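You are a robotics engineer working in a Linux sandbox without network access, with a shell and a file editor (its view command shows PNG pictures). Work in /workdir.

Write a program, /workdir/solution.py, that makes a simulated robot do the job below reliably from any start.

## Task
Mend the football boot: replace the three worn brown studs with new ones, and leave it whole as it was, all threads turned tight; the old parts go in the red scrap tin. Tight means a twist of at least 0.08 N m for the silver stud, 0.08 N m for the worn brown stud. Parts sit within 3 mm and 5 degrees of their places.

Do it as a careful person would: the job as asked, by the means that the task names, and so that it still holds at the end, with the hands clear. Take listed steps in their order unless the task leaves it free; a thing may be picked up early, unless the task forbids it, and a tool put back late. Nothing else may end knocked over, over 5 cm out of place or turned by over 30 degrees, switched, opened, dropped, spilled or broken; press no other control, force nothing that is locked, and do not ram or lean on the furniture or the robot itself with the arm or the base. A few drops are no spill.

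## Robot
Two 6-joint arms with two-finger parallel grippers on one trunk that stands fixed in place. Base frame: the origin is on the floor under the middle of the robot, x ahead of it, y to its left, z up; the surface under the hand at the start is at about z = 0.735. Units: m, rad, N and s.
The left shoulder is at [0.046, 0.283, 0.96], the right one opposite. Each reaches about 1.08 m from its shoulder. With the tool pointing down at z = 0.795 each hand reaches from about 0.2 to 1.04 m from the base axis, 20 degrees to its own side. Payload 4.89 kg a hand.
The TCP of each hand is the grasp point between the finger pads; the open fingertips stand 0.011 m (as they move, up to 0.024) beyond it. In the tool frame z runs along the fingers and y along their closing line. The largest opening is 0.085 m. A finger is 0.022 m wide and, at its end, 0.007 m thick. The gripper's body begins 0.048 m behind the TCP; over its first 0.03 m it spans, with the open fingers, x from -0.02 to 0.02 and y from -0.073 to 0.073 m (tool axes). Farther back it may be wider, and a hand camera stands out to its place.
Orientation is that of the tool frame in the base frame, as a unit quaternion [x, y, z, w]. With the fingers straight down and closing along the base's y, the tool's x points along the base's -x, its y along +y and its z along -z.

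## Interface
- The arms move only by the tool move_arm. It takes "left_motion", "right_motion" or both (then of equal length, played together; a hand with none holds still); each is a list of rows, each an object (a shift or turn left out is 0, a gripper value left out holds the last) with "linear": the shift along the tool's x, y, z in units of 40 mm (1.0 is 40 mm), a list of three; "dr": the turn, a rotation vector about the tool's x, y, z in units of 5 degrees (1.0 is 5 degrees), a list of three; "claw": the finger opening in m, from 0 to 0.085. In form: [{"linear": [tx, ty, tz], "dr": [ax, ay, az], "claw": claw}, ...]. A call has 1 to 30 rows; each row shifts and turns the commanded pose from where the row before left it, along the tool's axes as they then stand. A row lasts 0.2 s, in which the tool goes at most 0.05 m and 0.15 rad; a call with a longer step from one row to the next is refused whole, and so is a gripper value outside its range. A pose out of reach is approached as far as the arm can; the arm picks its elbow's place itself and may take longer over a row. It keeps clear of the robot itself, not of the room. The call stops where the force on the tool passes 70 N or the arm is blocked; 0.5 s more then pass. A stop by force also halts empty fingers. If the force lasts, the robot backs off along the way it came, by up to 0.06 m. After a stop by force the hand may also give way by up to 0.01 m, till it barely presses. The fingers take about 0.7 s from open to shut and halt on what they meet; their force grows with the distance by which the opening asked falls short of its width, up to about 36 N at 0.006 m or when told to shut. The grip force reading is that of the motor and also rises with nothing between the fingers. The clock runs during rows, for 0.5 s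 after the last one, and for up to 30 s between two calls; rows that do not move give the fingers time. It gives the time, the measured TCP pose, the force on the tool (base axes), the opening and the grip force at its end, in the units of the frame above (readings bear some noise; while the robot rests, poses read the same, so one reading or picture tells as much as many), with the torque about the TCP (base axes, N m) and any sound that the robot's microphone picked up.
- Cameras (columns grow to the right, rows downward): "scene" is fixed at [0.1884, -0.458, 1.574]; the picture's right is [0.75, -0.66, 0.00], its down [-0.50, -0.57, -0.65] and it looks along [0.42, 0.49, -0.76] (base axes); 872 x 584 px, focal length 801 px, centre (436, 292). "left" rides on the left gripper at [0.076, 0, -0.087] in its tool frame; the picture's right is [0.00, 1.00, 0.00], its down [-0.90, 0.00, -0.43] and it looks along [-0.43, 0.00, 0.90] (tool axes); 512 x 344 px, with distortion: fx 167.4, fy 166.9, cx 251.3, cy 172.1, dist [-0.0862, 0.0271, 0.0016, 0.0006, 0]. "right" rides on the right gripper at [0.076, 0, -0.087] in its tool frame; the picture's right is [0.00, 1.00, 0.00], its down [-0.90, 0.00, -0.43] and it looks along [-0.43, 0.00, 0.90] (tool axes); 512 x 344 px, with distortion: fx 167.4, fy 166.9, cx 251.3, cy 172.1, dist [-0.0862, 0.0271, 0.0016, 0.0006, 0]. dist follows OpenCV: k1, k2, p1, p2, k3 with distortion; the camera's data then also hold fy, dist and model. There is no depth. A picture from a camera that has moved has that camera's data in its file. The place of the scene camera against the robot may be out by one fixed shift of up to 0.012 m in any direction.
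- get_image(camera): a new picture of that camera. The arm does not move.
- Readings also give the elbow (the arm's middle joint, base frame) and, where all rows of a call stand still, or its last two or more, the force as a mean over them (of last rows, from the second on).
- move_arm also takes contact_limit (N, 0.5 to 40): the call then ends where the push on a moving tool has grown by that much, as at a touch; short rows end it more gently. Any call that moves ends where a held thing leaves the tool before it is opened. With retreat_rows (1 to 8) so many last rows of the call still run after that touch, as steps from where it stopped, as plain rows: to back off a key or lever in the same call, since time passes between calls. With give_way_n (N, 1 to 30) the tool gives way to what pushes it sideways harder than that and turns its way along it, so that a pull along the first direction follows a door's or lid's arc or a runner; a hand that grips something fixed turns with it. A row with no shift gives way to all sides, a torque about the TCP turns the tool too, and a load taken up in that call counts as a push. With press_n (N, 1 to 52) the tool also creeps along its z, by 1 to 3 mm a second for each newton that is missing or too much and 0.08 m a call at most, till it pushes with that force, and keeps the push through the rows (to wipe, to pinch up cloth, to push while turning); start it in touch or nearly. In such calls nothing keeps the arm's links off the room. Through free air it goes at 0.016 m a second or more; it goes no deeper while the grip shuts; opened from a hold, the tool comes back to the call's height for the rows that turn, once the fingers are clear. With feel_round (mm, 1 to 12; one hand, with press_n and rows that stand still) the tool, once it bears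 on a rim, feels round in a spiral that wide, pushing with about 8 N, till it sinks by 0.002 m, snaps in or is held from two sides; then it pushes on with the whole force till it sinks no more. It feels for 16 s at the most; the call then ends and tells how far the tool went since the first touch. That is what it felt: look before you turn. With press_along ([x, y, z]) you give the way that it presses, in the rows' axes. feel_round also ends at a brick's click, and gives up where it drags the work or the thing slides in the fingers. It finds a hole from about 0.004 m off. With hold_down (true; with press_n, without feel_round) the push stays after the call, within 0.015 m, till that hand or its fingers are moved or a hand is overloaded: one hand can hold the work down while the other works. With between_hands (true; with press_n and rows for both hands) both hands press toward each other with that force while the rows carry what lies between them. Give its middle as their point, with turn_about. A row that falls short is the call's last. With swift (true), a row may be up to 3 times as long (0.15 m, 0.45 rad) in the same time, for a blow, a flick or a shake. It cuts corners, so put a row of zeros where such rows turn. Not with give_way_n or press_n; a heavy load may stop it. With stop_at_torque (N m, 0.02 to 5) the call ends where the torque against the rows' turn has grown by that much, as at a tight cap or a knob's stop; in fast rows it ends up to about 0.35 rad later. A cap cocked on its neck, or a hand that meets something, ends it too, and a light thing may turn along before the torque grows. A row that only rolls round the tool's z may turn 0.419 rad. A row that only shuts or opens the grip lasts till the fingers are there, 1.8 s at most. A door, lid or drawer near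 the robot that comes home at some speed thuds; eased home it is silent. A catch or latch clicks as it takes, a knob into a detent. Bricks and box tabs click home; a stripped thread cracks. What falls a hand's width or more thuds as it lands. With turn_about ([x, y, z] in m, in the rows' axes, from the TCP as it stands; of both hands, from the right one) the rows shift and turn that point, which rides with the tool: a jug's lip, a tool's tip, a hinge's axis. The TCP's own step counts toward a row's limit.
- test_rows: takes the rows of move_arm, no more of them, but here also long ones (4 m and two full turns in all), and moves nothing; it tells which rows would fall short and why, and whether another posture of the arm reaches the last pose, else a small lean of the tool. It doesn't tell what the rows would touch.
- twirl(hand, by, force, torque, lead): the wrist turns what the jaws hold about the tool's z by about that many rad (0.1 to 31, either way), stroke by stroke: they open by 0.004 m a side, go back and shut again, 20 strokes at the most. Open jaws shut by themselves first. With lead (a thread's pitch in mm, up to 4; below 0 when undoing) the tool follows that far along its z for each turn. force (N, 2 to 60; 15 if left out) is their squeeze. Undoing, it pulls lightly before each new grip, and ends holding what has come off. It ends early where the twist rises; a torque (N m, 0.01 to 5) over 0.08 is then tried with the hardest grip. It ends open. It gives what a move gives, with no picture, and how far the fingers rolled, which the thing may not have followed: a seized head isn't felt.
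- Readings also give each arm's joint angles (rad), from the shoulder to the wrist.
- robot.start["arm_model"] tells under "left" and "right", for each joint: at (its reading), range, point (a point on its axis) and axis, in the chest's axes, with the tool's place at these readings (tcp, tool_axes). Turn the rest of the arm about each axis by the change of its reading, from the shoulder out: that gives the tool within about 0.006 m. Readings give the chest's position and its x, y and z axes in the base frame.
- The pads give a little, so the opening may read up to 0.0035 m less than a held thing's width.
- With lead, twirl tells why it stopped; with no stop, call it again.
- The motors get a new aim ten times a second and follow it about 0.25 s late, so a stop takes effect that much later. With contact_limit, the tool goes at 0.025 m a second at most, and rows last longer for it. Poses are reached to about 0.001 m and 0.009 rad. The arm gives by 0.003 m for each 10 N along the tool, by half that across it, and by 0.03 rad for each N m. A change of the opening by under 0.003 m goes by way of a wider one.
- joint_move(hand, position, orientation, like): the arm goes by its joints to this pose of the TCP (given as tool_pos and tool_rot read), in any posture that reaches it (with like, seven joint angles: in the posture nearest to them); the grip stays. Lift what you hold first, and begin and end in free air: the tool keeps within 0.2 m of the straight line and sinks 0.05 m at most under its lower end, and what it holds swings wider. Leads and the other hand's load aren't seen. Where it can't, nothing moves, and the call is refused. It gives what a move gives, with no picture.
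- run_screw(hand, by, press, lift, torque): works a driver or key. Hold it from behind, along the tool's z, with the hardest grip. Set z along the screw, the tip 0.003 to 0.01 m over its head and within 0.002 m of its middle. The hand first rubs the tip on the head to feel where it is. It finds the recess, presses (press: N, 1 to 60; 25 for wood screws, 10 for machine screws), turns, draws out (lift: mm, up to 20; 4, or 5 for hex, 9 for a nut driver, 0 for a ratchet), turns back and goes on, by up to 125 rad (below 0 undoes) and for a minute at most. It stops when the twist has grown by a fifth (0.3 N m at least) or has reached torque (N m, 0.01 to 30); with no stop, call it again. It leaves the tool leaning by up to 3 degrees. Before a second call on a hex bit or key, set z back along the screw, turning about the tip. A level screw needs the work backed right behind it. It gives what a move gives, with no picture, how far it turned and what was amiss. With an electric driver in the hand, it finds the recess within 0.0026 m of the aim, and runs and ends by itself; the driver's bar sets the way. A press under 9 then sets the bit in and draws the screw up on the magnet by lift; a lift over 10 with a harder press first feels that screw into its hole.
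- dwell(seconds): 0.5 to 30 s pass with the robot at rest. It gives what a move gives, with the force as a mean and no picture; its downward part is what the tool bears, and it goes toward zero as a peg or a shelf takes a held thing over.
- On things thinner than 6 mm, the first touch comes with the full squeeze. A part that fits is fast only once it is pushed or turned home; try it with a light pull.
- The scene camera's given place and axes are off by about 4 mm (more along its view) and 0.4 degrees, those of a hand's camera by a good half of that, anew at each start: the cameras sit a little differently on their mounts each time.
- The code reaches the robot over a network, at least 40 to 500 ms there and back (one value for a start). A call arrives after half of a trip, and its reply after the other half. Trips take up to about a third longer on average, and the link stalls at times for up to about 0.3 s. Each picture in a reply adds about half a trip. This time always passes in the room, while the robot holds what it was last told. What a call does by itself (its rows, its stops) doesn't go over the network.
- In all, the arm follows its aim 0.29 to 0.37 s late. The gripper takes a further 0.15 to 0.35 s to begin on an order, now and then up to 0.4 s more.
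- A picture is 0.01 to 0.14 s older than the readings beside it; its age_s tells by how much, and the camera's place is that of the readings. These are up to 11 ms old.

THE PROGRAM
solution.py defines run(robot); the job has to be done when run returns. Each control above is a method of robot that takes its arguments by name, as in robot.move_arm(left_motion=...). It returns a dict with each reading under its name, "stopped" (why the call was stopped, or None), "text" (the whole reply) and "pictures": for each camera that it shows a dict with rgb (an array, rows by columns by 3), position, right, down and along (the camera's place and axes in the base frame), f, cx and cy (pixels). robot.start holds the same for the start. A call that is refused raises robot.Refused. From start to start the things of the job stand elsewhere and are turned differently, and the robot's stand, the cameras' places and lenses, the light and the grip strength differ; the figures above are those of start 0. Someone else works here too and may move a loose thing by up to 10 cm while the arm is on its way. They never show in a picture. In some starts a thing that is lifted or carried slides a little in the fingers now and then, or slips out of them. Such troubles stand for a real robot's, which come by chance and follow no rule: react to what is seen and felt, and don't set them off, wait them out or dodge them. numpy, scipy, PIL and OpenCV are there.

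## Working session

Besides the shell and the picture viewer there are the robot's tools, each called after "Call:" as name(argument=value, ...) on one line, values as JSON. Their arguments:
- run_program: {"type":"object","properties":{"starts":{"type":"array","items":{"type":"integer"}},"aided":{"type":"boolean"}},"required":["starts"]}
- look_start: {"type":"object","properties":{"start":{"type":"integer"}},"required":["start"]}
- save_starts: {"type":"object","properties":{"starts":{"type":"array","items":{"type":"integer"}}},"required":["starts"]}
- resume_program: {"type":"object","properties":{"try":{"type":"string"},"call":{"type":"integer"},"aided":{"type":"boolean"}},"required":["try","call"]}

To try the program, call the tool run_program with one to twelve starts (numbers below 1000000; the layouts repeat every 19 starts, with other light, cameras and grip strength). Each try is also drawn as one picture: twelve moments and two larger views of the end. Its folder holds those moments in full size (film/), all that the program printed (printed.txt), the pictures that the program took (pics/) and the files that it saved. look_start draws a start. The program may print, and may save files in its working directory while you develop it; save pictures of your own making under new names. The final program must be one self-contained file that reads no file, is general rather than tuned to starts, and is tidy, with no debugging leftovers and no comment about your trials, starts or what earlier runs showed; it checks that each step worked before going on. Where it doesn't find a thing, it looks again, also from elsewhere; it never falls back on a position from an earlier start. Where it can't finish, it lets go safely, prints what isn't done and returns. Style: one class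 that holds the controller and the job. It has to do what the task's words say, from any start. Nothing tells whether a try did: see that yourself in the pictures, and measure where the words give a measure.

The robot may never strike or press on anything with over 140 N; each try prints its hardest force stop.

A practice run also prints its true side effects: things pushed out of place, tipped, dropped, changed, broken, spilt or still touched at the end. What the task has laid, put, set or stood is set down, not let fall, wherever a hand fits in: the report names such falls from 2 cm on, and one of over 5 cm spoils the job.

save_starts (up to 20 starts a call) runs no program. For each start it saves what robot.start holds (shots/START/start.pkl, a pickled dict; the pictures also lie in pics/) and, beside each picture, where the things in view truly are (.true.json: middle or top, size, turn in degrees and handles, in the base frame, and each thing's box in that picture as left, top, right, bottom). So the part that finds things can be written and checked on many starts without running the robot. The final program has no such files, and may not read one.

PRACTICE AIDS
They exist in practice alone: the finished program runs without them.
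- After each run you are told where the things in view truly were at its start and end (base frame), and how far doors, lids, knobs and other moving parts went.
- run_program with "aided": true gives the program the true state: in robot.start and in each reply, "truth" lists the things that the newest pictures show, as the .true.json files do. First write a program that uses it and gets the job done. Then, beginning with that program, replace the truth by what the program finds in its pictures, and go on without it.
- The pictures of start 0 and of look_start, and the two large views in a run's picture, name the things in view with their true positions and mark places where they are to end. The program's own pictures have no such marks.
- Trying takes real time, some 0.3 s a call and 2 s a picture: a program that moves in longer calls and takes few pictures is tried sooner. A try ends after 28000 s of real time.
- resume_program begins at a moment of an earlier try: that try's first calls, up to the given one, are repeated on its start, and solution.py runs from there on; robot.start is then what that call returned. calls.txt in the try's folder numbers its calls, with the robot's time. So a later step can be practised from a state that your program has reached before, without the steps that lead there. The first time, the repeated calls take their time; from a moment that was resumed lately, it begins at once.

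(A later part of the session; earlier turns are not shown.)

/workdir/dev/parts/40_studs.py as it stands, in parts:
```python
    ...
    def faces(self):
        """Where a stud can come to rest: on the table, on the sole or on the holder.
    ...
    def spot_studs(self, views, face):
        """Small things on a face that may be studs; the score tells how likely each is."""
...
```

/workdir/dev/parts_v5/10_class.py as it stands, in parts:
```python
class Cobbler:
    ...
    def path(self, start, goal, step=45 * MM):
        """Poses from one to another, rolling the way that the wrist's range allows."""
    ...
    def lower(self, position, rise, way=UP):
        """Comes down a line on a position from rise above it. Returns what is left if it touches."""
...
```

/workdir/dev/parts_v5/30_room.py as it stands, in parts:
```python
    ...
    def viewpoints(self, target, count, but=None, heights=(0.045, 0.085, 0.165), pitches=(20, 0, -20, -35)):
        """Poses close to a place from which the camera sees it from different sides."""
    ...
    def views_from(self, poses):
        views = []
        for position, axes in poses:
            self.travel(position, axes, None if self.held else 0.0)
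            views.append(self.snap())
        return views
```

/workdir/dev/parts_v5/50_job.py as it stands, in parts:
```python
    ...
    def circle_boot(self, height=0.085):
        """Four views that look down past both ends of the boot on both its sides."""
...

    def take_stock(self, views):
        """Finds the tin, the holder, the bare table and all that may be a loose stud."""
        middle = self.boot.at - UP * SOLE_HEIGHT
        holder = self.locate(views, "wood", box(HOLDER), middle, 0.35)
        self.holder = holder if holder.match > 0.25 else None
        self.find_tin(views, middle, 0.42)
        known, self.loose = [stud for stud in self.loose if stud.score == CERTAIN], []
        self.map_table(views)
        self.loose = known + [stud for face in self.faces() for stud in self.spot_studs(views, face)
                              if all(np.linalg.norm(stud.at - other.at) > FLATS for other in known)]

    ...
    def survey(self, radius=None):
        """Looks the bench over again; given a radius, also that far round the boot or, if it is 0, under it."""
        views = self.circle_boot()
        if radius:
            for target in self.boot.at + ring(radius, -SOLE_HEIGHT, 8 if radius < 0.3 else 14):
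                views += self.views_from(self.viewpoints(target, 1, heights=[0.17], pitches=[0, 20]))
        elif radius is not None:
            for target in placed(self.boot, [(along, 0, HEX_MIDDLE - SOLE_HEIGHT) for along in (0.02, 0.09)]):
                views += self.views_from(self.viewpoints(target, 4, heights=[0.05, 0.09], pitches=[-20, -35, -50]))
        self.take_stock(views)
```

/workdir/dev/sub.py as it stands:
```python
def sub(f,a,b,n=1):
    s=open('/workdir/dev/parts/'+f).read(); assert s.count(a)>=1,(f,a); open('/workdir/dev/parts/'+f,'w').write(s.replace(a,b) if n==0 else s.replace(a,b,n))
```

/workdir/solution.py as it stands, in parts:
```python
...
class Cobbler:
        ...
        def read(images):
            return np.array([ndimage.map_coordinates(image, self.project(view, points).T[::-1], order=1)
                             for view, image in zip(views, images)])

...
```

```bash
cd /workdir/dev; cat parts/60_work.py parts/70_mend.py parts/90_run.py; cat mk.sh sub.py
```

```text
    # ---- Taking and setting down

    def choose_grasp(self, stud, tilt, run, least):
        """A pose in which to take a stud by its hexagon such that it can be set down at tilt.

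        Given a run, the hand goes that far along its own axis, which can take it under the boot."""
        standing = np.sin(stud.tilt) < 0.1
        # A lying stud may be taken askew only if it is to stay lying.
        yaws = np.arange(0, 360, 7.5 if standing else 15 if tilt == stud.tilt else 180) * DEG
        yaw, pitch, aside = combos(yaws, np.arange(-50, 66, 5) * DEG, np.arange(-6, 7, 2) * MM).T
        facing = np.where(np.cos(yaw) > 0, 0, np.pi) if standing else -yaw
        after = pitch + (stud.tilt - tilt) * np.cos(facing)
        depth = np.full(len(yaw), 4 * MM)
        for lean, height in ((pitch, rest_height(stud.kind, stud.tilt) - 0.3 * MM),
                             (after, rest_height(stud.kind, tilt) + 0.3 * MM)):
            spare = height - PAD * np.abs(np.sin(lean)) - aside * np.sin(lean)
            depth = np.minimum(depth, spare / np.maximum(np.cos(lean), 0.1))
        axes = tool_axes(stud.yaw + yaw, pitch)
        across = (HEX_MIDDLE - LENGTH[stud.kind] / 2) * axes[..., 1] @ stud_axes(stud.tilt, stud.yaw)[:, 2]
        inside = np.column_stack([aside, across, FINGERTIP - depth])
        positions = stud.at - np.einsum("nij,nj->ni", axes, inside)
        cost = self.roll_cost(positions, axes) + 0.2 * np.abs(aside) + 2 * (4 * MM - depth)
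        cost += 2 * MM * (pitch != 0) + 2 * MM * np.abs(pitch)
        cost += 4 * MM * np.abs(wrap(yaw - 30 * DEG, 60 * DEG)) if standing else 12 * MM * np.abs(np.sin(yaw))
        for other in self.failed:
            apart = np.linalg.norm(positions - other.at, axis=1) / MM
            cost += 20 * MM * ramp(apart + 20 * np.linalg.norm(axes - other.axes, axis=(1, 2)), 20, 5)
        good = np.flatnonzero((depth > 2 * MM) & (after > -51 * DEG) & (after < 66 * DEG))
        stages = self.way_in(positions[good], axes[good], run)
        index = self.roomiest(stages, cost[good], least, 7 * MM, self.solids(stud, overhang=run > 0))
        if index is None:
            return None
        best = good[index]
        return Record(at=positions[best], axes=axes[best], pitch=after[best], facing=facing[best],
                      tilt=tilt, run=run)

    def pick(self, stud):
        """Looks at a loose stud and takes it. One that has dropped into a socket is to be unscrewed."""
        self.missed.append(stud.at)
        views = self.look_at(np.append(stud.at[:2], stud.face.level + HEX_MIDDLE), 3, stud)
        self.measure_neighbours(views, stud)
        seen = self.measure_stud(views, stud)
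        brown = np.mean([self.colour(self.overhead(view, seen.at, 4 * MM, MM), "brown") for view in views])
        kind = "brown" if brown > 0.42 else "silver"
        if kind != stud.kind and seen.match > LEAST_MATCH["silver"]:
            stud.kind = kind
            seen = self.measure_stud(views, stud)
        if seen.match < LEAST_MATCH[stud.kind]:
            self.loose = [other for other in self.loose if other is not stud]
            self.missed += [stud.at] * (1 if stud.score > LIKELY else TRIES)
            if stud.score > LIKELY:
                raise RuntimeError(f"a {stud.kind} stud is not where it was seen")
            return
        stud.at, stud.tilt, stud.yaw, stud.score = seen.at, seen.tilt, seen.yaw, CERTAIN
        for socket in self.holding(None):
            if np.linalg.norm(socket.at + UP * (SHANK + HEX_MIDDLE - BOSS) - stud.at) < 3.5 * MM:
                socket.has, socket.undo = stud.kind, True
                break
        else:
            self.take(stud)
        self.missed.pop()
        self.loose = [other for other in self.loose if other is not stud]
        self.searches[stud.kind] = 0

    def measure_neighbours(self, views, stud):
        """Close views of a stud also tell better where the holder or the tin beside it stands."""
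        for thing, name, size in ((self.holder, "wood", HOLDER), (self.tin, "red", TIN)):
            if thing and distance(block(thing.at, thing.yaw, size), stud.at) < 35 * MM:
                seen = self.locate(views, name, box(size), thing.at, 0.12, thing.yaw)
                if np.linalg.norm(seen.at - thing.at) < 8 * MM:
                    thing.at, thing.yaw = seen.at, seen.yaw

    def take(self, stud):
        """Lifts a stud: a new one such that it can be used, or else set down a step nearer to upright."""
        usable = stud.kind == "silver" and stud.face.rim is None
        ways = [(LEVEL if stud.tilt > LEVEL else UPRIGHT, 0.0)] * usable + [(stud.tilt, 0.0), (stud.tilt, RUN)]
        # Where no grasp has room, one that seems just too tight is tried by feel.
        grasps = (self.choose_grasp(stud, *way, least) for least in (0.0, -3 * MM) for way in dict.fromkeys(ways))
        grasp = next(filter(None, grasps), None)
        if not grasp:
            raise RuntimeError(f"there is no room to take a {stud.kind} stud")
        self.failed.append(grasp)
        left = self.enter(grasp.at, grasp.axes, grasp.run, OPEN, stud)
        if left is not None and left > 2.5 * MM:
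            raise RuntimeError("the fingers met something on their way to a stud")
        self.trim(grasp.at, contact_limit=2.5)
        position, axes = self.pose()
        gap = self.grip(0.0)
        if not 0.8 * FLATS < gap < LENGTH["silver"] + MM:
            raise RuntimeError("the fingers did not close on a stud")
        self.held = Record(kind=stud.kind, at=(stud.at - position) @ axes * (1, 0, 1), tilt=grasp.tilt,
                           pitch=grasp.pitch, facing=grasp.facing,
                           ready=usable and stud.tilt == grasp.pitch == 0 and 0.9 < gap / FLATS < 1.22)
        self.lift()
        self.failed.pop()

    def choose_spot(self, spots, costs, ground, pitches, run=0.0):
        """A pose in which the held stud rests on one of some spots, or None if there is no room."""
        which, yaw, pitch = combos(range(len(spots)), np.arange(0, 360, 15) * DEG, pitches).T
        which = which.astype(int)
        axes = tool_axes(yaw, pitch)
        middles = spots[which] * (1, 1, 0) + UP * (ground + rest_height(self.held.kind, self.held.tilt))
        positions = middles - axes @ self.held.at
        cost = self.roll_cost(positions, axes) + costs[which] + 8 * MM * np.abs(pitch)
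        stages = self.way_in(positions, axes, run)
        if self.held.kind == "silver" and self.held.tilt == LEVEL:
            # It must lie such that there is room for the grasp that stands it up.
            for skew in (-15 * DEG, 15 * DEG):
                again = tool_axes(yaw + self.held.facing + skew, LEVEL - 115 * DEG)
                stages.append((middles - again[..., 2] * (FINGERTIP - 2 * MM), again))
        index = self.roomiest(stages, cost, 2 * MM, 12 * MM, self.solids(overhang=run > 0))
        return None if index is None else Record(at=positions[index], axes=axes[index], run=run)

    def set_down(self, spot):
        """Lowers the held stud on a spot till it touches. Returns how much sooner than expected it does."""
        if not spot:
            raise RuntimeError("there is no room to set a stud down")
        onward = spot.axes[:, 2] if spot.run else -UP
        left = self.enter(spot.at + onward * 12 * MM, spot.axes, spot.run)
        if left is None:
            raise RuntimeError("the stud found no ground where it was to be set down")
        return left - 12 * MM

    def release(self):
        self.held = None
        self.grip(OPEN)
        self.lift()

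    def put_aside(self):
        """Sets the held stud on a free part of the table, from where it is easily taken again."""
        ticks = np.arange(-0.3, 0.31, 0.025)
        spots = (self.boot.at * (1, 1, 0) + UP * (self.table + 5 * MM)) + combos(ticks, ticks, [0])
        space = np.minimum(self.clearance(spots, self.solids()), self.floor_plan.bare[self.plan_cells(spots)])
        handy = np.abs(np.linalg.norm((spots - self.arm.base)[:, :2], axis=1) - 0.55)
        cost = 0.2 * np.maximum(0.08 - space, 0) + 0.01 * (handy + np.linalg.norm(spots - self.aim[0], axis=1))
        best = np.argsort(cost)[:40]
        self.set_down(self.choose_spot(spots[best], cost[best], self.table, [self.held.pitch]))
        position, axes = self.pose()
        stud = Record(at=position + axes @ self.held.at, face=self.faces()[0], kind=self.held.kind, score=CERTAIN)
        self.loose.append(stud)
        self.missed = [place for place in self.missed if np.linalg.norm(place - stud.at) > 2 * FLATS]
        self.release()

    def look_at_tin(self):
        """Measures the tin's place and counts what lies in it."""
        views = self.look_at(self.tin.at + UP * TIN[2], 2, heights=[0.14], pitches=[0])
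        self.find_tin(views, self.tin.at, 0.22)
        if not self.tin:
            raise RuntimeError("the tin is not where it was")
        scrap = self.spot_scrap(views)
        self.filled += scrap
        self.scrapped = max(self.scrapped, len(scrap))

    def discard(self):
        """Sets the held stud down in the tin."""
        self.look_at_tin()
        local = combos(np.arange(-21, 22, 7), np.arange(-36, 37, 6), [0]) * MM
        apart = np.linalg.norm(local - np.reshape(self.filled, (-1, 1, 3)), axis=2)
        crowd = np.interp(apart.min(0, initial=1) / MM, (8, 17, 26), (60, 8, 0)) * MM
        floor = placed(self.tin, local), crowd, self.table + TIN_WALL
        left = self.set_down(self.choose_spot(*floor, np.array([0, -20, 20]) * DEG)
                             or self.choose_spot(*floor, np.array([-40, -25, 25, 40]) * DEG, RUN))
        place, count = self.pads(), self.scrapped + 1
        self.filled.append(within(self.tin, place) * (1, 1, 0))
        if left > 21 * MM:
            raise RuntimeError("the stud met the rim of the tin")
        self.release()
        self.look_at_tin()
        if (np.abs(within(self.tin, place)) > TIN / 2)[:2].any():
            raise RuntimeError("a stud was set down beside the tin")
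        self.scrapped = max(self.scrapped, count)

    # ---- Threads

    def take_hold(self, socket, roll):
        """Closes the fingers on two flats of a mounted stud, with the wrist near the given roll."""
        position = socket.at + UP * (GRIP_HEIGHT + PITCH * (THREAD - socket.turned))
        axes = self.rolled(position, roll)
        skew = wrap(socket.yaw - np.arctan2(axes[1, 0], axes[0, 0]), 60 * DEG)
        axes = spin(skew) @ axes
        if (np.abs(self.aim[0] - position) < np.array([2.5, 2.5, 6]) * MM).all():
            self.roll(self.posture(position, axes).roll - self.posture(*self.aim).roll, claw=OPEN)
            self.move(self.aim[0], axes)
        elif self.approach(position, axes, OPEN, socket) is not None:
            raise RuntimeError("the fingers met something on their way to a mounted stud")
        self.trim(position)
        gap = self.grip(0.0)
        if gap < 0.25 * FLATS and socket.has == "silver":
            socket.has, socket.undo, socket.turned = None, False, 0.0
        if not 0.9 * FLATS < gap < 1.22 * FLATS:
            raise RuntimeError("the fingers did not close on a mounted stud")
        self.centre(socket)

    def centre(self, socket):
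        """Shut fingers tell where a socket's axis is, along their closing line."""
        axes = self.pose()[1]
        line = axes[:, 1] * (1, 1, 0)
        socket.at = socket.at + line * ((self.pads() - socket.at) @ line)
        socket.yaw = np.arctan2(axes[1, 0], axes[0, 0])

    def turn(self, socket, angle, **options):
        """Turns the gripped stud, following its thread. Returns why it stopped early."""
        before = self.posture(*self.pose()).roll
        stopped = self.roll(angle, -PITCH * angle, **options)
        socket.turned = np.clip(socket.turned + self.posture(*self.pose()).roll - before, 0, THREAD)
        self.centre(socket)
        return stopped

    def threaded(self):
        """Tries the gripped stud with a light pull; if it comes away, the hand stays up."""
        before = self.pose()[0][2]
        self.shift(5 * MM, step=2 * MM)
        if self.feel("mean force") > -2 and self.pose()[0][2] > before + 2 * MM:
            return False
        self.shift(-5 * MM)
        return True

    def unscrew(self, socket):
        """Undoes a stud stroke by stroke and lifts it out."""
        for _ in range(12):
            self.take_hold(socket, STROKE / 2 - 0.15)
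            self.turn(socket, -STROKE / 2 - 0.15 - self.posture(*self.aim).roll)
            if socket.turned < 2 * STROKE and not self.threaded():
                break
            self.grip(OPEN)
        else:
            raise RuntimeError("a stud does not come out")
        self.held = Record(kind=socket.has, at=UP * (GRIP_HEIGHT - HEX_MIDDLE), tilt=UPRIGHT, pitch=0.0,
                           ready=False)
        socket.has, socket.undo, socket.turned = None, False, 0.0
        self.lift()

    def start_thread(self, socket):
        """Feels the held stud into a socket and turns it till the thread has taken."""
        self.held.ready = False
        touch = socket.at + UP * (SHANK + HEX_MIDDLE)
        axes = self.rolled(touch + UP * FINGERTIP, -STROKE / 2)
        position = touch - axes @ self.held.at
        left = self.approach(position + UP * 8 * MM, axes)
        if left is None:
            self.trim(position + UP * 8 * MM)
            left = self.lower(position - UP * 5 * MM, 13 * MM)
        if left is None:
            raise RuntimeError("the stud did not meet its socket")
        socket.has, socket.undo, socket.tight = "silver", True, False
        self.follow([self.aim] * 3, press_n=6, feel_round=4)
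        position, axes = self.aim = self.pose()
        turns = spin(-np.linspace(0, 150 * DEG, 21)[1:])
        self.follow([(socket.at + turn @ (position - socket.at), turn @ axes) for turn in turns], press_n=4)
        self.aim = self.pose()
        socket.undo = False
        if not self.threaded():
            socket.has = None
            raise RuntimeError("the thread did not take")
        self.held, socket.turned = None, 150 * DEG
        self.centre(socket)
        self.grip(OPEN)

    def tighten(self, socket):
        """Runs a stud down till the wrist feels that it is tight; one that binds early is to be undone."""
        for _ in range(14):
            self.take_hold(socket, -STROKE / 2 + 0.15 if socket.turned < THREAD else 0.0)
            angle = STROKE / 2 + 0.15 - self.posture(*self.aim).roll
            step = 0.3 if socket.turned + angle < THREAD - 100 * DEG else 0.08
            if self.turn(socket, angle, step=step, stop_at_torque=0.15):
                for _ in range(6):
                    if self.feel("moment", 3) > TIGHT:
                        socket.tight = socket.turned > THREAD - STROKE
                        socket.undo = not socket.tight
                        return self.release()
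                    self.turn(socket, 1.5 * DEG)
            self.grip(OPEN)
        raise RuntimeError("a stud does not get tight")

    # ---- The job

    def search(self, what):
        """Looks for something from a new ring of places. Returns False when all have been tried."""
        if self.searches[what] == len(SEARCH_RINGS):
            return False
        self.survey(SEARCH_RINGS[self.searches[what]])
        self.searches[what] += 1
        return True

    def candidates(self, least=LIKELY):
        """The loose studs that are worth a try, the likeliest first."""
        def misses(stud):
            return sum(np.linalg.norm((place - stud.at)[:2]) < FLATS for place in self.missed)

        studs = [stud for stud in self.loose if stud.score > least and misses(stud) < TRIES]
        return sorted(studs, key=lambda stud: 0.05 * misses(stud) - stud.score)

    def fetch(self, kind, needed=True):
        """Takes the likeliest loose stud of a kind, or searches for one. Returns False if there is none."""
        for stud in self.candidates(0 if needed and self.searches[kind] else LIKELY):
            if stud.kind == kind:
                self.pick(stud)
                return True
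        return needed and self.search(kind)

    def holding(self, kind):
        return [socket for socket in self.sockets if socket.has == kind]

    def next_step(self):
        """Does the next thing that is to be done. Returns False when there is none."""
        sockets = sorted((socket for socket in self.sockets if socket.tries < 3 * TRIES), key=lambda s: s.tries)
        undo = [socket for socket in sockets if socket.undo]
        slack = [socket for socket in sockets if socket.has == "silver" and not socket.tight]
        empty = [socket for socket in sockets if not socket.has]
        astray = WORN - len(self.holding("brown")) - self.scrapped
        on_sole = [stud for stud in self.candidates() if stud.face.level == self.boot.at[2]]
        if self.unsure:
            self.back_off()
            self.survey()
            if self.tin and astray > 0:
                self.look_at_tin()
            self.unsure = False
        elif not self.tin and self.search("tin"):
            pass
        elif self.held and self.held.kind == "brown" and self.tin:
            self.discard()
        elif self.held and self.held.ready and empty:
            self.work(self.start_thread, empty[0])
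        elif self.held:
            self.put_aside()
        elif on_sole:
            self.pick(on_sole[0])
        elif undo:
            self.work(self.unscrew, undo[0])
        elif slack:
            self.work(self.tighten, slack[0])
        elif self.tin and self.fetch("brown", astray > 0) or empty and self.fetch("silver"):
            pass
        elif not self.checked:
            self.survey()
            self.checked = True
        else:
            return False
        return True

    @staticmethod
    def work(step, socket):
        socket.tries += 1
        step(socket)

    def back_off(self):
        """Lets go of anything that is not carried and rises clear of it."""
        if not self.held:
            self.grip(OPEN)
        self.lift(contact_limit=10)

    def withdraw(self):
        """Leaves the hand empty and well above the bench."""
        self.back_off()
        if self.held:
            try:
                self.put_aside()
            except RuntimeError:
                self.shift(self.table - self.pads()[2], step=4 * MM, contact_limit=2.5)
                self.release()
        over = np.append(self.aim[0][:2], max(self.aim[0][2], self.table + 0.25))
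        self.move(over, self.leaned(over, self.aim[1]))

    def mend(self):
        try:
            self.begin()
            for _ in range(90):
                try:
                    if not self.next_step():
                        break
                except RuntimeError as trouble:
                    print(f"Looking again, since {trouble}.")
                    self.unsure = True
        except RuntimeError as trouble:
            print(f"Giving up, since {trouble}.")
        try:
            self.withdraw()
        except RuntimeError as trouble:
            print(f"The hand could not be withdrawn, since {trouble}.")
        self.report()

    def report(self):
        tight = sum(socket.tight for socket in self.holding("silver"))
        if tight < len(SOCKETS):
            print(f"Not done: only {tight} of the {len(SOCKETS)} sockets are known to hold a tight silver stud.")
        if self.scrapped < WORN:
            print(f"Not done: only {self.scrapped} of the {WORN} worn studs were set down in the tin.")


def run(robot):
    Cobbler(robot).mend()
#!/bin/bash
cd /workdir/dev; cat parts/*.py "$@" > ../solution.py; python3 -m py_compile ../solution.py
def sub(f,a,b,n=1):
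    s=open('/workdir/dev/parts/'+f).read(); assert s.count(a)>=1,(f,a); open('/workdir/dev/parts/'+f,'w').write(s.replace(a,b) if n==0 else s.replace(a,b,n))
```

```bash
cd /workdir/dev; sed -n 150,220p parts/10_class.py; sed -n 1,80p parts/20_see.py
```

```text
            self.move(self.entry, step=8 * MM, **options)
            self.entry = None
        self.shift(0.025, step=6 * MM, **options)

    def roll(self, angle, rise=0.0, step=0.41, **options):
        """Turns about the tool's axis; positive tightens a thread."""
        position, axes = self.aim
        count = int(abs(angle) / step) + 1
        return self.follow([(position - axes[:, 2] * rise * part, axes @ spin(angle * part))
                            for part in np.arange(1, count + 1) / count], **options)

    def grip(self, gap):
        self.follow([self.aim], claw=gap)
        return self.reading("finger_gap")

    def feel(self, name, count=1):
        """The mean of a reading's upward part while the arm rests."""
        values = []
        for _ in range(count):
            self.state.update(self.robot.dwell(seconds=0.5))
            values.append(self.reading(name)[2])
        return np.mean(values)

    def pads(self):
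        """The place between the ends of the pads."""
        position, axes = self.pose()
        return position + axes[:, 2] * (FINGERTIP - 3 * MM)

    def travel(self, position, axes, claw=None):
        """Goes to a pose: straight if the way is clear, else up, across and down."""
        gap = max(claw or 0.0, self.reading("finger_gap"))
        goal, solids = (position, axes), self.solids()
        route = self.path(self.aim, goal, 10 * MM)
        if self.feasible(*map(np.array, zip(*route))).all() and self.room(route, gap, solids).min() > 12 * MM:
            legs = [goal]
        else:
            for height in self.table + np.arange(180, 340, 30) * MM:
                ends = [np.append(place[:2], max(place[2], height)) for place in (self.aim[0], position)]
                legs = [(ends[0], self.leaned(ends[0], self.aim[1])), (ends[1], self.leaned(ends[1], axes))]
                if self.room(self.path(*legs, 10 * MM), gap, solids).min() > 12 * MM:
                    break
            if legs[0][0][2] > self.aim[0][2] + MM:
                self.move(*legs[0])
            legs = legs[1:] + [goal] * int(legs[1][0][2] > position[2])
        stopped = self.move(*legs[0], claw=claw)
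        if not stopped and len(legs) > 1:
            stopped = self.move(*legs[1], step=15 * MM, contact_limit=6)
        if stopped or np.linalg.norm(self.pose()[0] - position) > 15 * MM:
            raise RuntimeError("the hand did not get where it was sent")

    def approach(self, position, axes, claw=None, but=None):
        """Goes to a pose from above, with care where it is tight. Returns as lower does."""
        rises = np.arange(20, 161, 10) * MM
        above = position + rises[:, None] * UP
        room = self.room([(place, axes) for place in above], claw or FLATS, self.solids(but))
        reached = self.feasible(above, np.broadcast_to(axes, (len(above), 3, 3)))
        rise = rises[np.where(reached, np.minimum(room, 10 * MM) - np.abs(rises - 32 * MM) / 1000, -1).argmax()]
        self.travel(position + rise * UP, axes, claw)
        return self.lower(position, rise)


    def enter(self, position, axes, run, claw=None, but=None):
        """Approaches a pose, but goes the last run of the way along the tool's own axis."""
        left = self.approach(position - run * axes[:, 2], axes, claw, but)
        if not run:
            return left
        self.entry = self.aim[0]
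        return self.lower(position, run, -axes[:, 2]) if left is None else run
    # ---- Pictures

    def develop(self, camera, picture):
        """Prepares a picture: its colours against the table's, and what the fingers hide."""
        light = np.log(cv2.GaussianBlur(picture["rgb"].astype(np.float32), (0, 0), 0.6) + 6)
        view = Record(camera=camera, origin=np.array(picture["position"], float),
                      axes=np.column_stack([picture[key] for key in ("right", "down", "along")]),
                      focal=np.array([picture["f"], picture.get("fy", picture["f"])]),
                      centre=np.array([picture["cx"], picture["cy"]]),
                      dist=picture.get("dist", np.zeros(5)))
        shown = np.ones(light.shape[:2], np.uint8)
        if camera != "scene":
            position, axes = self.pose(camera)
            for part in gripper_parts(self.state[camera + "_finger_gap"])[:12]:
                pixels = self.project(view, position + part @ axes.T).clip(-2000, 2000)
                cv2.fillConvexPoly(shown, cv2.convexHull(pixels.astype(np.int32)), 0)
            shown = cv2.erode(shown, np.ones((15, 15), np.uint8))
        view.layers = np.dstack([light[..., 0] - light[..., 1], light[..., 2] - light[..., 1],
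                                 light.mean(2), shown]).astype(np.float32)
        if camera not in self.table_tint:
            bright = view.layers[(shown > 0) & (view.layers[..., 2] > 4)][:, :2]
            greenish = bright[bright[:, 0] < np.percentile(bright[:, 0], 20)]
            tint = np.median(greenish, 0)
            for _ in range(5):
                tint = np.median(bright[np.abs(bright - tint).max(1) < 0.06], 0)
            self.table_tint[camera] = tint
        view.layers[..., :2] -= self.table_tint[camera]
        return view

    def eye(self, view):
        """The camera's true place and axes."""
        if view.camera != self.hand:
            return view.origin, view.axes
        return view.origin + view.axes @ self.mount[:3], view.axes @ rot(self.mount[3:])

    def project(self, view, points):
        origin, axes = self.eye(view)
        local = (points - origin) @ axes
        depth = np.maximum(local[..., 2], 1e-4)
        x, y = (local[..., 0] / depth).clip(-9, 9), (local[..., 1] / depth).clip(-9, 9)
        k1, k2, p1, p2, k3 = view.dist
        r = np.minimum(x * x + y * y, 5)
        gain = 1 + r * (k1 + r * (k2 + r * k3))
        bent = np.stack([x * gain + 2 * p1 * x * y + p2 * (r + 2 * x * x),
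                         y * gain + 2 * p2 * x * y + p1 * (r + 2 * y * y)], -1)
        return view.centre + view.focal * bent

    def overhead(self, view, middle, span, step):
        """The picture laid flat on the level plane through middle; rows run along x."""
        ticks = np.arange(-span, span + step / 2, step)
        points = middle + combos(ticks, ticks, [0]).reshape(len(ticks), len(ticks), 3)
        pixels = self.project(view, points).astype(np.float32)
        layers = cv2.remap(view.layers, pixels[..., 0], pixels[..., 1], cv2.INTER_LINEAR)
        return Record(red=layers[..., 0], blue=layers[..., 1], light=layers[..., 2],
                      shown=layers[..., 3] > 0.99, points=points, step=step, eye=self.eye(view)[0])

    @staticmethod
    def colour(sheet, name):
        """How surely each point has the named colour, from 0 to 1."""
        red, blue, lit = sheet.red, sheet.blue, ramp(sheet.light, 2.6, 2.9) * sheet.shown
        if name == "table":
            return lit * ramp(np.hypot(red, 0.7 * blue), 0.13, 0.07)
        if name == "yellow":
            return lit * ramp(blue + 0.6 * red, -0.08, -0.24) * ramp(red, 0.04, 0.1)
        if name == "red":
            return lit * ramp(red, 0.5, 0.7)
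        warm = lit * ramp(blue, 0, -0.05) * ramp(red, 0.75, 0.6)
        if name == "wood":
            return warm * ramp(red, 0.1, 0.2) * ramp(blue + 0.6 * red, -0.1, -0.02)
        return warm * ramp(red, 0.21, 0.3)

    @staticmethod
    def cast(sheet, points):
        """The rows and columns of a sheet in which points appear."""
        corner, rays = sheet.points[0, 0], points - sheet.eye
        scale = (corner[2] - sheet.eye[2]) / np.minimum(rays[..., 2:], -0.01)
        return (sheet.eye[:2] + rays[..., :2] * scale - corner[:2]) / sheet.step

    def paint(self, sheet, image, points, value):
        """Fills the silhouette of a convex body."""
```

```bash
cd /workdir/dev; cat t50.py; cat off.py; cat dbg.py; cat x4.py; ls /workdir /workdir/*/ | head -80
```

```text
from off import *
def show(b,V):
    b.take_stock(V); f=b.floor_plan; h=(f.clutter<0).sum(0); im=cv2.applyColorMap((h*17).astype(np.uint8),cv2.COLORMAP_JET); im[(h==0)&(f.bare>0)]=(200,255,200); im[(h==0)&(f.bare<=0)]=(90,90,90)
    for p in ((1.0247,-0.181),(1.039,-0.081)):
        c=b.plan_cells(np.array(p+(0,))); cv2.circle(im,(int(c[1]),int(c[0])),4,(255,255,255),-1)
    return cv2.resize(im[::-1,::-1],(480,480),interpolation=cv2.INTER_AREA)
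if __name__=='__main__':
  ims=[]
  for ns in (range(89,93),range(93,105),range(105,117)):
    b,V=scene('027_start207',ns); ims.append(show(b,V))
  cv2.imwrite('m.png',np.vstack([np.hstack(ims),np.hstack([cv2.resize(v.rgb[...,::-1],(360,242)) for v in V[4:8]]),np.hstack([cv2.resize(v.rgb[...,::-1],(360,242)) for v in V[8:12]])]))
import sys,glob,pickle,time,types
sys.path.insert(0,'/workdir/dev')
import numpy as np, cv2
np.set_printoptions(precision=2,suppress=True,linewidth=200)
def load(f): return pickle.load(open(f,'rb'))
def source():
    return ''.join(open(f).read() for f in sorted(glob.glob('/workdir/dev/parts/*.py')))
G={}; exec(compile(source(),'sol','exec'),G); globals().update({k:v for k,v in G.items() if not k.startswith('__')})
def make(start):
    return Cobbler(types.SimpleNamespace(start=start))
def view(b,f,cam='right'):
    d=load(f); b.state.update(d['r']); return b.develop(cam,d['pic'])

def world(b,D):
    b.mount=D['mount']; b.table=D['table']
    for k,v in pickle.loads(D['world']).items(): setattr(b,k,v)
    for s in b.loose:
        if not hasattr(s,'face'): s.face=Record(level=b.table,rim=None,contrast=(0.22,0.22))
def scene(run,ns):
    d=glob.glob('/workdir/runs/'+run)[0]
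    b=make(load(d+'/start.pkl')); b.use('right'); V=[]
    for n in ns:
        f=d+'/p%03d.pkl'%n; D=load(f); world(b,D); v=view(b,f); v.rgb=D['pic']['rgb']; V.append(v)
    return b,V
def crop(b,v,at,half=22,size=200,gain=None):
    c=b.project(v,np.array(at)); s=size/(2*half)
    M=np.array([[s,0,size/2-s*c[0]],[0,s,size/2-s*c[1]]])
    im=cv2.warpAffine(v.rgb,M,(size,size),flags=cv2.INTER_CUBIC)[...,::-1].astype(float)
    return (255*(im/max(np.percentile(im,99.5),1))**0.7).clip(0,255).astype(np.uint8)

import json
def plain_view(b,f,gap=0.0):
    """View from a plain run's pics/NNN_right.png"""
    j=json.load(open(f[:-4]+'.json')); j['rgb']=cv2.imread(f)[...,::-1].copy()
    C=np.column_stack([j[k] for k in('right','down','along')])
    T=np.column_stack([[0,1,0],unit(np.array([-0.903,0,-0.429])),unit(np.array([-0.429,0,0.903]))])
    A=Rotation.from_matrix(C@T.T); p=np.array(j['position'])-A.as_matrix()@CAMERA
    b.state.update({'right_tool_pos':p,'right_tool_rot':A.as_quat(),'right_finger_gap':gap})
    v=b.develop('right',j); v.rgb=j['rgb']; return v
def survey_sets():
    for d in sorted(glob.glob('/workdir/runs/01[4678]_start*')):
        try:
            b,V=scene(d.split('/')[-1],range(1,6)); world(b,load(d+'/p006.pkl'))
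        except Exception as e: continue
        yield d.split('/')[-1],b,V
def start100():
    b=make(load('/workdir/runs/018_start81/start.pkl')); b.use('right')
    V=[plain_view(b,'/workdir/runs/019_start100/pics/%03d_right.png'%n) for n in (4,11,13,16,18)]
    b.boot=b.find_boot(V[:1],np.array([0.68,-0.1]),0.3); b.calibrate(V); b.boot=b.find_boot(V,b.boot.at,0.2)
    return '019_start100',b,V

def plain_scene(run):
    d='/workdir/runs/'+run+'/pics/'
    N=sorted(int(f.split('/')[-1].split('_')[0]) for f in glob.glob(d+'*_right.png'))
    N=[n for n in N if n]
    b=make(load('/workdir/runs/018_start81/start.pkl')); b.use('right')
    get=lambda n,gap=0.0: plain_view(b,d+'%03d_right.png'%n,gap)
    V=[get(n) for n in N[:5]]
    b.boot=b.find_boot(V[:1],V[0].origin,0.3); b.calibrate(V); b.boot=b.find_boot(V,b.boot.at,0.2); assert b.find_sockets(V); b.take_stock(V); b.aim=b.pose()
    return b,V,N,get

def stored(which):
    for n,d in load('/workdir/dev/layouts.pkl'):
        if n in which:
            b=Cobbler.__new__(Cobbler); b.__dict__.update(d); yield n,b


import pickle, time, sys
np.set_printoptions(precision=4, suppress=True, linewidth=200)
class Dev(Cobbler):
    n=0; truth=None; tag=''; calls=0
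    def stack(self,skip=1):
        f=sys._getframe(skip+1); names=[]
        while f and len(names)<4:
            if f.f_code.co_name in ('run','mend'): break
            if f.f_code.co_name not in('move','shift','<module>','next_step','follow') and (not names or names[-1]!=f.f_code.co_name): names.append(f.f_code.co_name)
            f=f.f_back
        return '<'.join(names)
    def follow(self,poses,claw=None,**o):
        try:
            return super().follow(poses,claw,**o)
        finally:
            s=self.state; h=self.hand; p,R=self.pose(); t=''
            if s.get('truth'):
                self.truth=s['truth']
                c=[x for x in s['truth'] if 'stud' in x['name'] and 'holder' not in x['name'] and np.linalg.norm(np.array(x['centre'])-self.pads())<0.02]
                t=' '.join('T%s%s y%d t%d f%s'%(x['name'][0],x['centre'],x['yaw'],x['tilt'],x['foot_top_z'][0]) for x in c)
            self.log('%.0f'%s['time'],self.stack(),len(poses),p,'e',((p-poses[-1][0])*1000).round(1),'lean %.1f'%np.degrees(np.arccos(min(1,-R[2,2]))),'q %.2f'%s[h+'_joint angles'][6],'gap',s[h+'_finger_gap'],'F',s[h+'_wrist_force'],'Mz',s[h+'_moment'][2],list(o.values()) or '',(s['stopped'] or '').replace('stopped in ','').replace(' (right hand)','')[:50],t)
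    def feel(self,name,count=1):
        v=super().feel(name,count); self.log('   feel',name,round(v,3)); return v
    def log(self,*a):
        with open('log.txt','a') as f: print(*a,file=f)
    def snap(self,camera=None):
        v=super().snap(camera); s=self.state; self.n+=1
        if s.get('truth'): self.truth=s['truth']
        pickle.dump({'pic':dict(s['pictures'][v.camera]),'r':{k:x for k,x in s.items() if k not in('pictures','text')},'mount':self.mount,'table':self.table,'tag':self.stack(),
                     'world':pickle.dumps({k:getattr(self,k) for k in('boot','tin','holder','sockets','loose','table_tint','held','filled')})},open('p%03d.pkl'%self.n,'wb'))
        v.n=self.n; self.log('   PIC',self.n)
        return v
    def measure_stud(self,views,stud,*a,**k):
        F=super().measure_stud(views,stud,*a,**k); f=F[0] if isinstance(F,list) else F
        T=[x for x in self.truth or [] if 'stud' in x['name'] and np.linalg.norm(np.array(x['centre'])-f.at)<0.04]
        self.log('   MEASURE',stud.kind,[v.n for v in views],f.at,'t%d y%d m%.2f'%(round(f.tilt/DEG),f.yaw/DEG,f.match),[(x['centre'],x['yaw'],x['tilt']) for x in T])
        return F
    def choose_grasp(self,stud,tilt,run,least):
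        g=super().choose_grasp(stud,tilt,run,least)
        self.log('   GRASP to t%d'%round(tilt/DEG),g and 'after %d room %.1f'%(round(g.pitch/DEG),1000*self.room([(g.at,g.axes)],OPEN,self.solids(stud,True))[0]),run,least)
        return g
    def take_stock(self,views):
        super().take_stock(views)
        self.log('   STOCK tin',self.tin and (self.tin.at,round(self.tin.yaw/DEG),round(self.tin.match,2)),[(s.kind[0],s.at[:2].round(3).tolist(),round(float(s.score),2)) for s in self.loose])
    def tighten(self,socket):
        self.total=socket.turned
        try: return super().tighten(socket)
        finally: self.log('   TIGHT after',round(self.total/DEG),socket.tight)
    def turn(self,socket,angle,**o):
        a=self.posture(*self.pose()).roll; r=super().turn(socket,angle,**o); self.total=getattr(self,'total',0)+self.posture(*self.pose()).roll-a; return r
def run(robot):
    pickle.dump(dict(robot.start),open('start.pkl','wb'))
    b=Dev(robot); b.mend()
class Drop(Dev):
    drops=0; when=None; token=None; rng=None
    def follow(s,poses,claw=None,**o):
        if s.held and s.rng is None: s.rng=np.random.default_rng(int(s.boot.at[0]*1e7))
        if s.held and s.token is not s.held:
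            s.token=s.held; s.when=s.state['time']+s.rng.uniform(0,22) if s.drops<2 and s.rng.random()<0.45 else None
        if s.held and s.when and claw is None and 'press_n' not in o and s.state['time']+0.25*len(poses)+0.7>s.when and 'start_thread' not in s.stack(0).split('<')[:1] and 'threaded' not in s.stack(0):
            s.when=None; s.drops+=1; k=s.rng.integers(1,len(poses)+1)
            r=super().follow(poses[:k],claw,**o)
            if r: return r
            p=s.pads(); print('DROP',s.held.kind,(within(s.boot,p)*1000).round())
            super().follow([s.aim],0.022); super().follow([s.aim],0.0)
        return super().follow(poses,claw,**o)
def run(robot):
    pickle.dump(dict(robot.start),open('start.pkl','wb'))
    b=Drop(robot); b.mend()
/workdir:
__pycache__
dev
pics
runs
shots
solution.py
start0

/workdir/__pycache__/:
solution.cpython-313.pyc

/workdir/dev/:
bank_024.py
cam.py
carve.npy
col.py
core0.py
dbg.py
e1.py
e2.py
e3.py
e4.py
e5.py
e6.py
e7.py
e8.py
lay.py
layouts.pkl
lib.py
m.png
m2.png
mk.sh
mont.py
mounts.pkl
o14.txt
o15.txt
o22.txt
o41a.txt
o41b.txt
o49a.txt
o49b.txt
off.py
parts
parts_v1
parts_v2
parts_v3
parts_v4
parts_v5
r49_a.pkl
r49_b.pkl
r49_c.pkl
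r49_old.pkl
sheet.py
sheet0.png
sheet1.png
sheet2.png
sheet3.png
sheet4.png
solemean.npy
sub.py
t1.py
t10.py
t11.py
t12.py
t13.py
t14.py
t15.py
t16.py
t17.py
t18.py
t19.py
t2.py
t20.py
t21.py
t22.py
t23.py
t24.py
t25.py
t26.py
```

```bash
cd /workdir/dev; cp -r parts parts_v6; cat > /tmp/e.py <<'E'
import sys; sys.path.insert(0,'/workdir/dev')
from sub import sub
sub('50_job.py','''    def take_stock(self, views):
        """Finds the tin, the holder, the bare table and all that may be a loose stud."""
''','''    def take_stock(self, views, low_views=()):
        """Finds the tin, the holder, the bare table and all that may be a loose stud.

        Low views also show the table under things, so they serve only to find studs."""
''')
sub('50_job.py','''        self.loose = known + [stud for face in self.faces() for stud in self.spot_studs(views, face)
''','''        self.loose = known + [stud for face in self.faces() for stud in self.spot_studs([*views, *low_views], face)
''')
sub('50_job.py','''        views = self.circle_boot()
        if radius:''','''        views, low_views = self.circle_boot(), []
        if radius:''')
sub('50_job.py','''                views += self.views_from(self.viewpoints(target, 4, heights=[0.05, 0.09], pitches=[-20, -35, -50]))
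        self.take_stock(views)''','''                poses = self.viewpoints(target, 4, heights=[0.05, 0.09], pitches=[-20, -35, -50])
                low_views += self.views_from(poses)
        self.take_stock(views, low_views)''')
E
python3 /tmp/e.py; sed -i 's/def take_stock(self,views):/def take_stock(self,views,*a):/; s/super().take_stock(views)/super().take_stock(views,*a)/' dbg.py
grep -n "GRASP\|MEASURE\|STOCK" /workdir/runs/027_start126/log.txt | cut -c1-260 | tail -30; cat /workdir/runs/027_start126/printed.txt | tail -20
```

```text
275:   STOCK tin (array([ 0.8443, -0.2103,  0.7351]), 253, np.float64(0.41)) [('s', [0.721, -0.085], 0.43), ('s', [0.757, 0.166], 0.44), ('b', [0.88, -0.164], 0.36), ('b', [0.892, -0.109], 0.34), ('s', [0.907, -0.065], 0.45), ('s', [1.006, 0.047], 0.13)]
345:   MEASURE brown [25, 26, 27] [ 0.8806 -0.165   0.7443] t0 y7 m0.91 [([0.883, -0.163, 0.743], -46.0, 90)]
346:   GRASP to t0 None 0.0 0.0
347:   GRASP to t0 None 0.09 0.0
348:   GRASP to t0 after 5 room -1.2 0.0 -0.003
376:   STOCK tin (array([ 0.8445, -0.2101,  0.7351]), 254, np.float64(0.41)) [('b', [0.881, -0.165], 1.0), ('s', [0.721, -0.083], 0.42), ('s', [0.757, 0.164], 0.43), ('b', [0.889, -0.109], 0.35), ('s', [0.908, -0.065], 0.44)]
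391:   MEASURE brown [34, 35, 36] [ 0.8812 -0.165   0.7443] t0 y0 m0.90 [([0.883, -0.163, 0.743], -46.0, 90)]
392:   GRASP to t0 None 0.0 0.0
393:   GRASP to t0 None 0.09 0.0
394:   GRASP to t0 after -10 room -1.2 0.0 -0.003
423:   STOCK tin (array([ 0.8445, -0.2101,  0.7351]), 254, np.float64(0.41)) [('b', [0.881, -0.165], 1.0), ('s', [0.721, -0.085], 0.42), ('s', [0.757, 0.166], 0.44), ('b', [0.889, -0.11], 0.36), ('s', [0.907, -0.067], 0.47)]
436:   MEASURE brown [43, 44, 45] [ 0.8806 -0.165   0.7443] t0 y0 m0.90 [([0.883, -0.163, 0.743], -46.0, 90)]
437:   GRASP to t0 None 0.0 0.0
438:   GRASP to t0 None 0.09 0.0
439:   GRASP to t0 after 15 room -1.2 0.0 -0.003
454:   STOCK tin (array([ 0.8452, -0.2091,  0.7351]), 255, np.float64(0.41)) [('b', [0.881, -0.165], 1.0), ('s', [0.721, -0.085], 0.44), ('s', [0.757, 0.166], 0.43), ('b', [0.767, -0.266], 0.12), ('b', [0.889, -0.11], 0.35), ('s', [0.907, -0.065], 0.48), ('s',
469:   MEASURE brown [52, 53, 54] [ 0.8806 -0.1656  0.7443] t0 y0 m0.91 [([0.883, -0.163, 0.743], -46.0, 90)]
470:   GRASP to t0 None 0.0 0.0
471:   GRASP to t0 None 0.09 0.0
472:   GRASP to t0 after -25 room -1.3 0.0 -0.003
487:   STOCK tin (array([ 0.8452, -0.2084,  0.7351]), 256, np.float64(0.41)) [('b', [0.881, -0.166], 1.0), ('s', [0.721, -0.083], 0.45), ('s', [0.757, 0.164], 0.44), ('b', [0.889, -0.11], 0.34), ('s', [0.908, -0.067], 0.46)]
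500:   MEASURE brown [61, 62, 63] [ 0.8908 -0.1092  0.7431] t90 y165 m0.82 [([0.893, -0.11, 0.743], 76.0, 90)]
501:   GRASP to t90 after 5 room 3.4 0.0 0.0
547:   MEASURE silver [68, 69, 70] [ 0.9073 -0.0657  0.7443] t0 y45 m0.89 [([0.908, -0.066, 0.746], 132.0, 0)]
548:   GRASP to t0 after 0 room 6.4 0.0 0.0
640:   MEASURE silver [71, 72, 73] [ 0.7204 -0.0852  0.7443] t0 y37 m0.87 [([0.721, -0.085, 0.746], 131.0, 0)]
641:   GRASP to t0 after 0 room 6.7 0.0 0.0
725:   MEASURE silver [74, 75, 76] [0.7582 0.1635 0.7443] t0 y52 m0.82 [([0.758, 0.164, 0.746], 85.0, 0), ([0.758, 0.124, 0.745], -53.0, 0)]
726:   GRASP to t0 after 0 room 3.7 0.0 0.0
809:   STOCK tin (array([ 0.8513, -0.2101,  0.7351]), 254, np.float64(0.41)) [('b', [0.881, -0.166], 1.0), ('s', [1.007, 0.065], 0.12)]
DROP brown [97. 57. 55.]
Looking again, since the stud slipped out of the fingers.
DROP brown [62. 79. 43.]
Looking again, since the stud slipped out of the fingers.
Looking again, since the fingers met something on their way to a stud.
Looking again, since the fingers met something on their way to a stud.
Looking again, since the hand did not get where it was sent.
Looking again, since the hand did not get where it was sent.
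```

```bash
cd /workdir/dev; sed -n 138,152p parts/10_class.py; python3 - <<'E'
import re
s=open('parts/10_class.py').read()
s=s.replace("        return self.lower(position, rise)\n\n\n    def enter","        return self.lower(position, rise)\n\n    def enter")
if not s.endswith("\n\n"): s+="\n"
open('parts/10_class.py','w').write(s)
E
./mk.sh; cd ..; python3 -m pyflakes solution.py 2>&1 | head; awk 'length>115{print FILENAME": "FNR": "length}' solution.py; grep -n -B2 "# ----" solution.py | head -60; python3 - <<'E'
import ast,re
src=open('/workdir/solution.py').read(); t=ast.parse(src)
names=set()
for n in ast.walk(t):
    if isinstance(n,ast.FunctionDef): names.add(n.name)
for n in t.body:
    if isinstance(n,ast.Assign):
        for x in ast.walk(n.targets[0]):
            if isinstance(x,ast.Name): names.add(x.id)
print([n for n in names if len(re.findall(r'\b'+n+r'\b',src))<2])
E
```

```text
        def left():
            return (self.pose()[0] - position) @ way

        for height in np.linspace(rise, 0, int(rise / (16 * MM)) + 2)[1:]:
            self.trim(position + way * left())
            if self.move(self.aim[0] + way * (height - left()), step=3 * MM, contact_limit=2.5):
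                return left()
        return None

    def lift(self, **options):
        """Rises clear; from under the boot the hand first goes back the way it came."""
        if self.entry is not None:
            self.move(self.entry, step=8 * MM, **options)
            self.entry = None
        self.shift(0.025, step=6 * MM, **options)
python3.13: No module named pyflakes
215-        self.unsure = self.checked = False
216-
217:    # ---- The arm
--
415-        return self.lower(position, run, -axes[:, 2]) if left is None else run
416-
417:    # ---- Pictures
--
593-        return stud
594-
595:    # ---- Room for the hand
--
739-        return views
740-
741:    # ---- Loose studs
--
880-        return max(found, key=lambda pose: pose.gain * (1.06 if pose.tilt == UPRIGHT else 1))
881-
882:    # ---- Getting to know the bench
--
974-        self.take_stock(views, low_views)
975-
976:    # ---- Taking and setting down
--
1146-        self.scrapped = max(self.scrapped, count)
1147-
1148:    # ---- Threads
--
1248-        raise RuntimeError("a stud does not get tight")
1249-
1250:    # ---- The job
['__init__']
```

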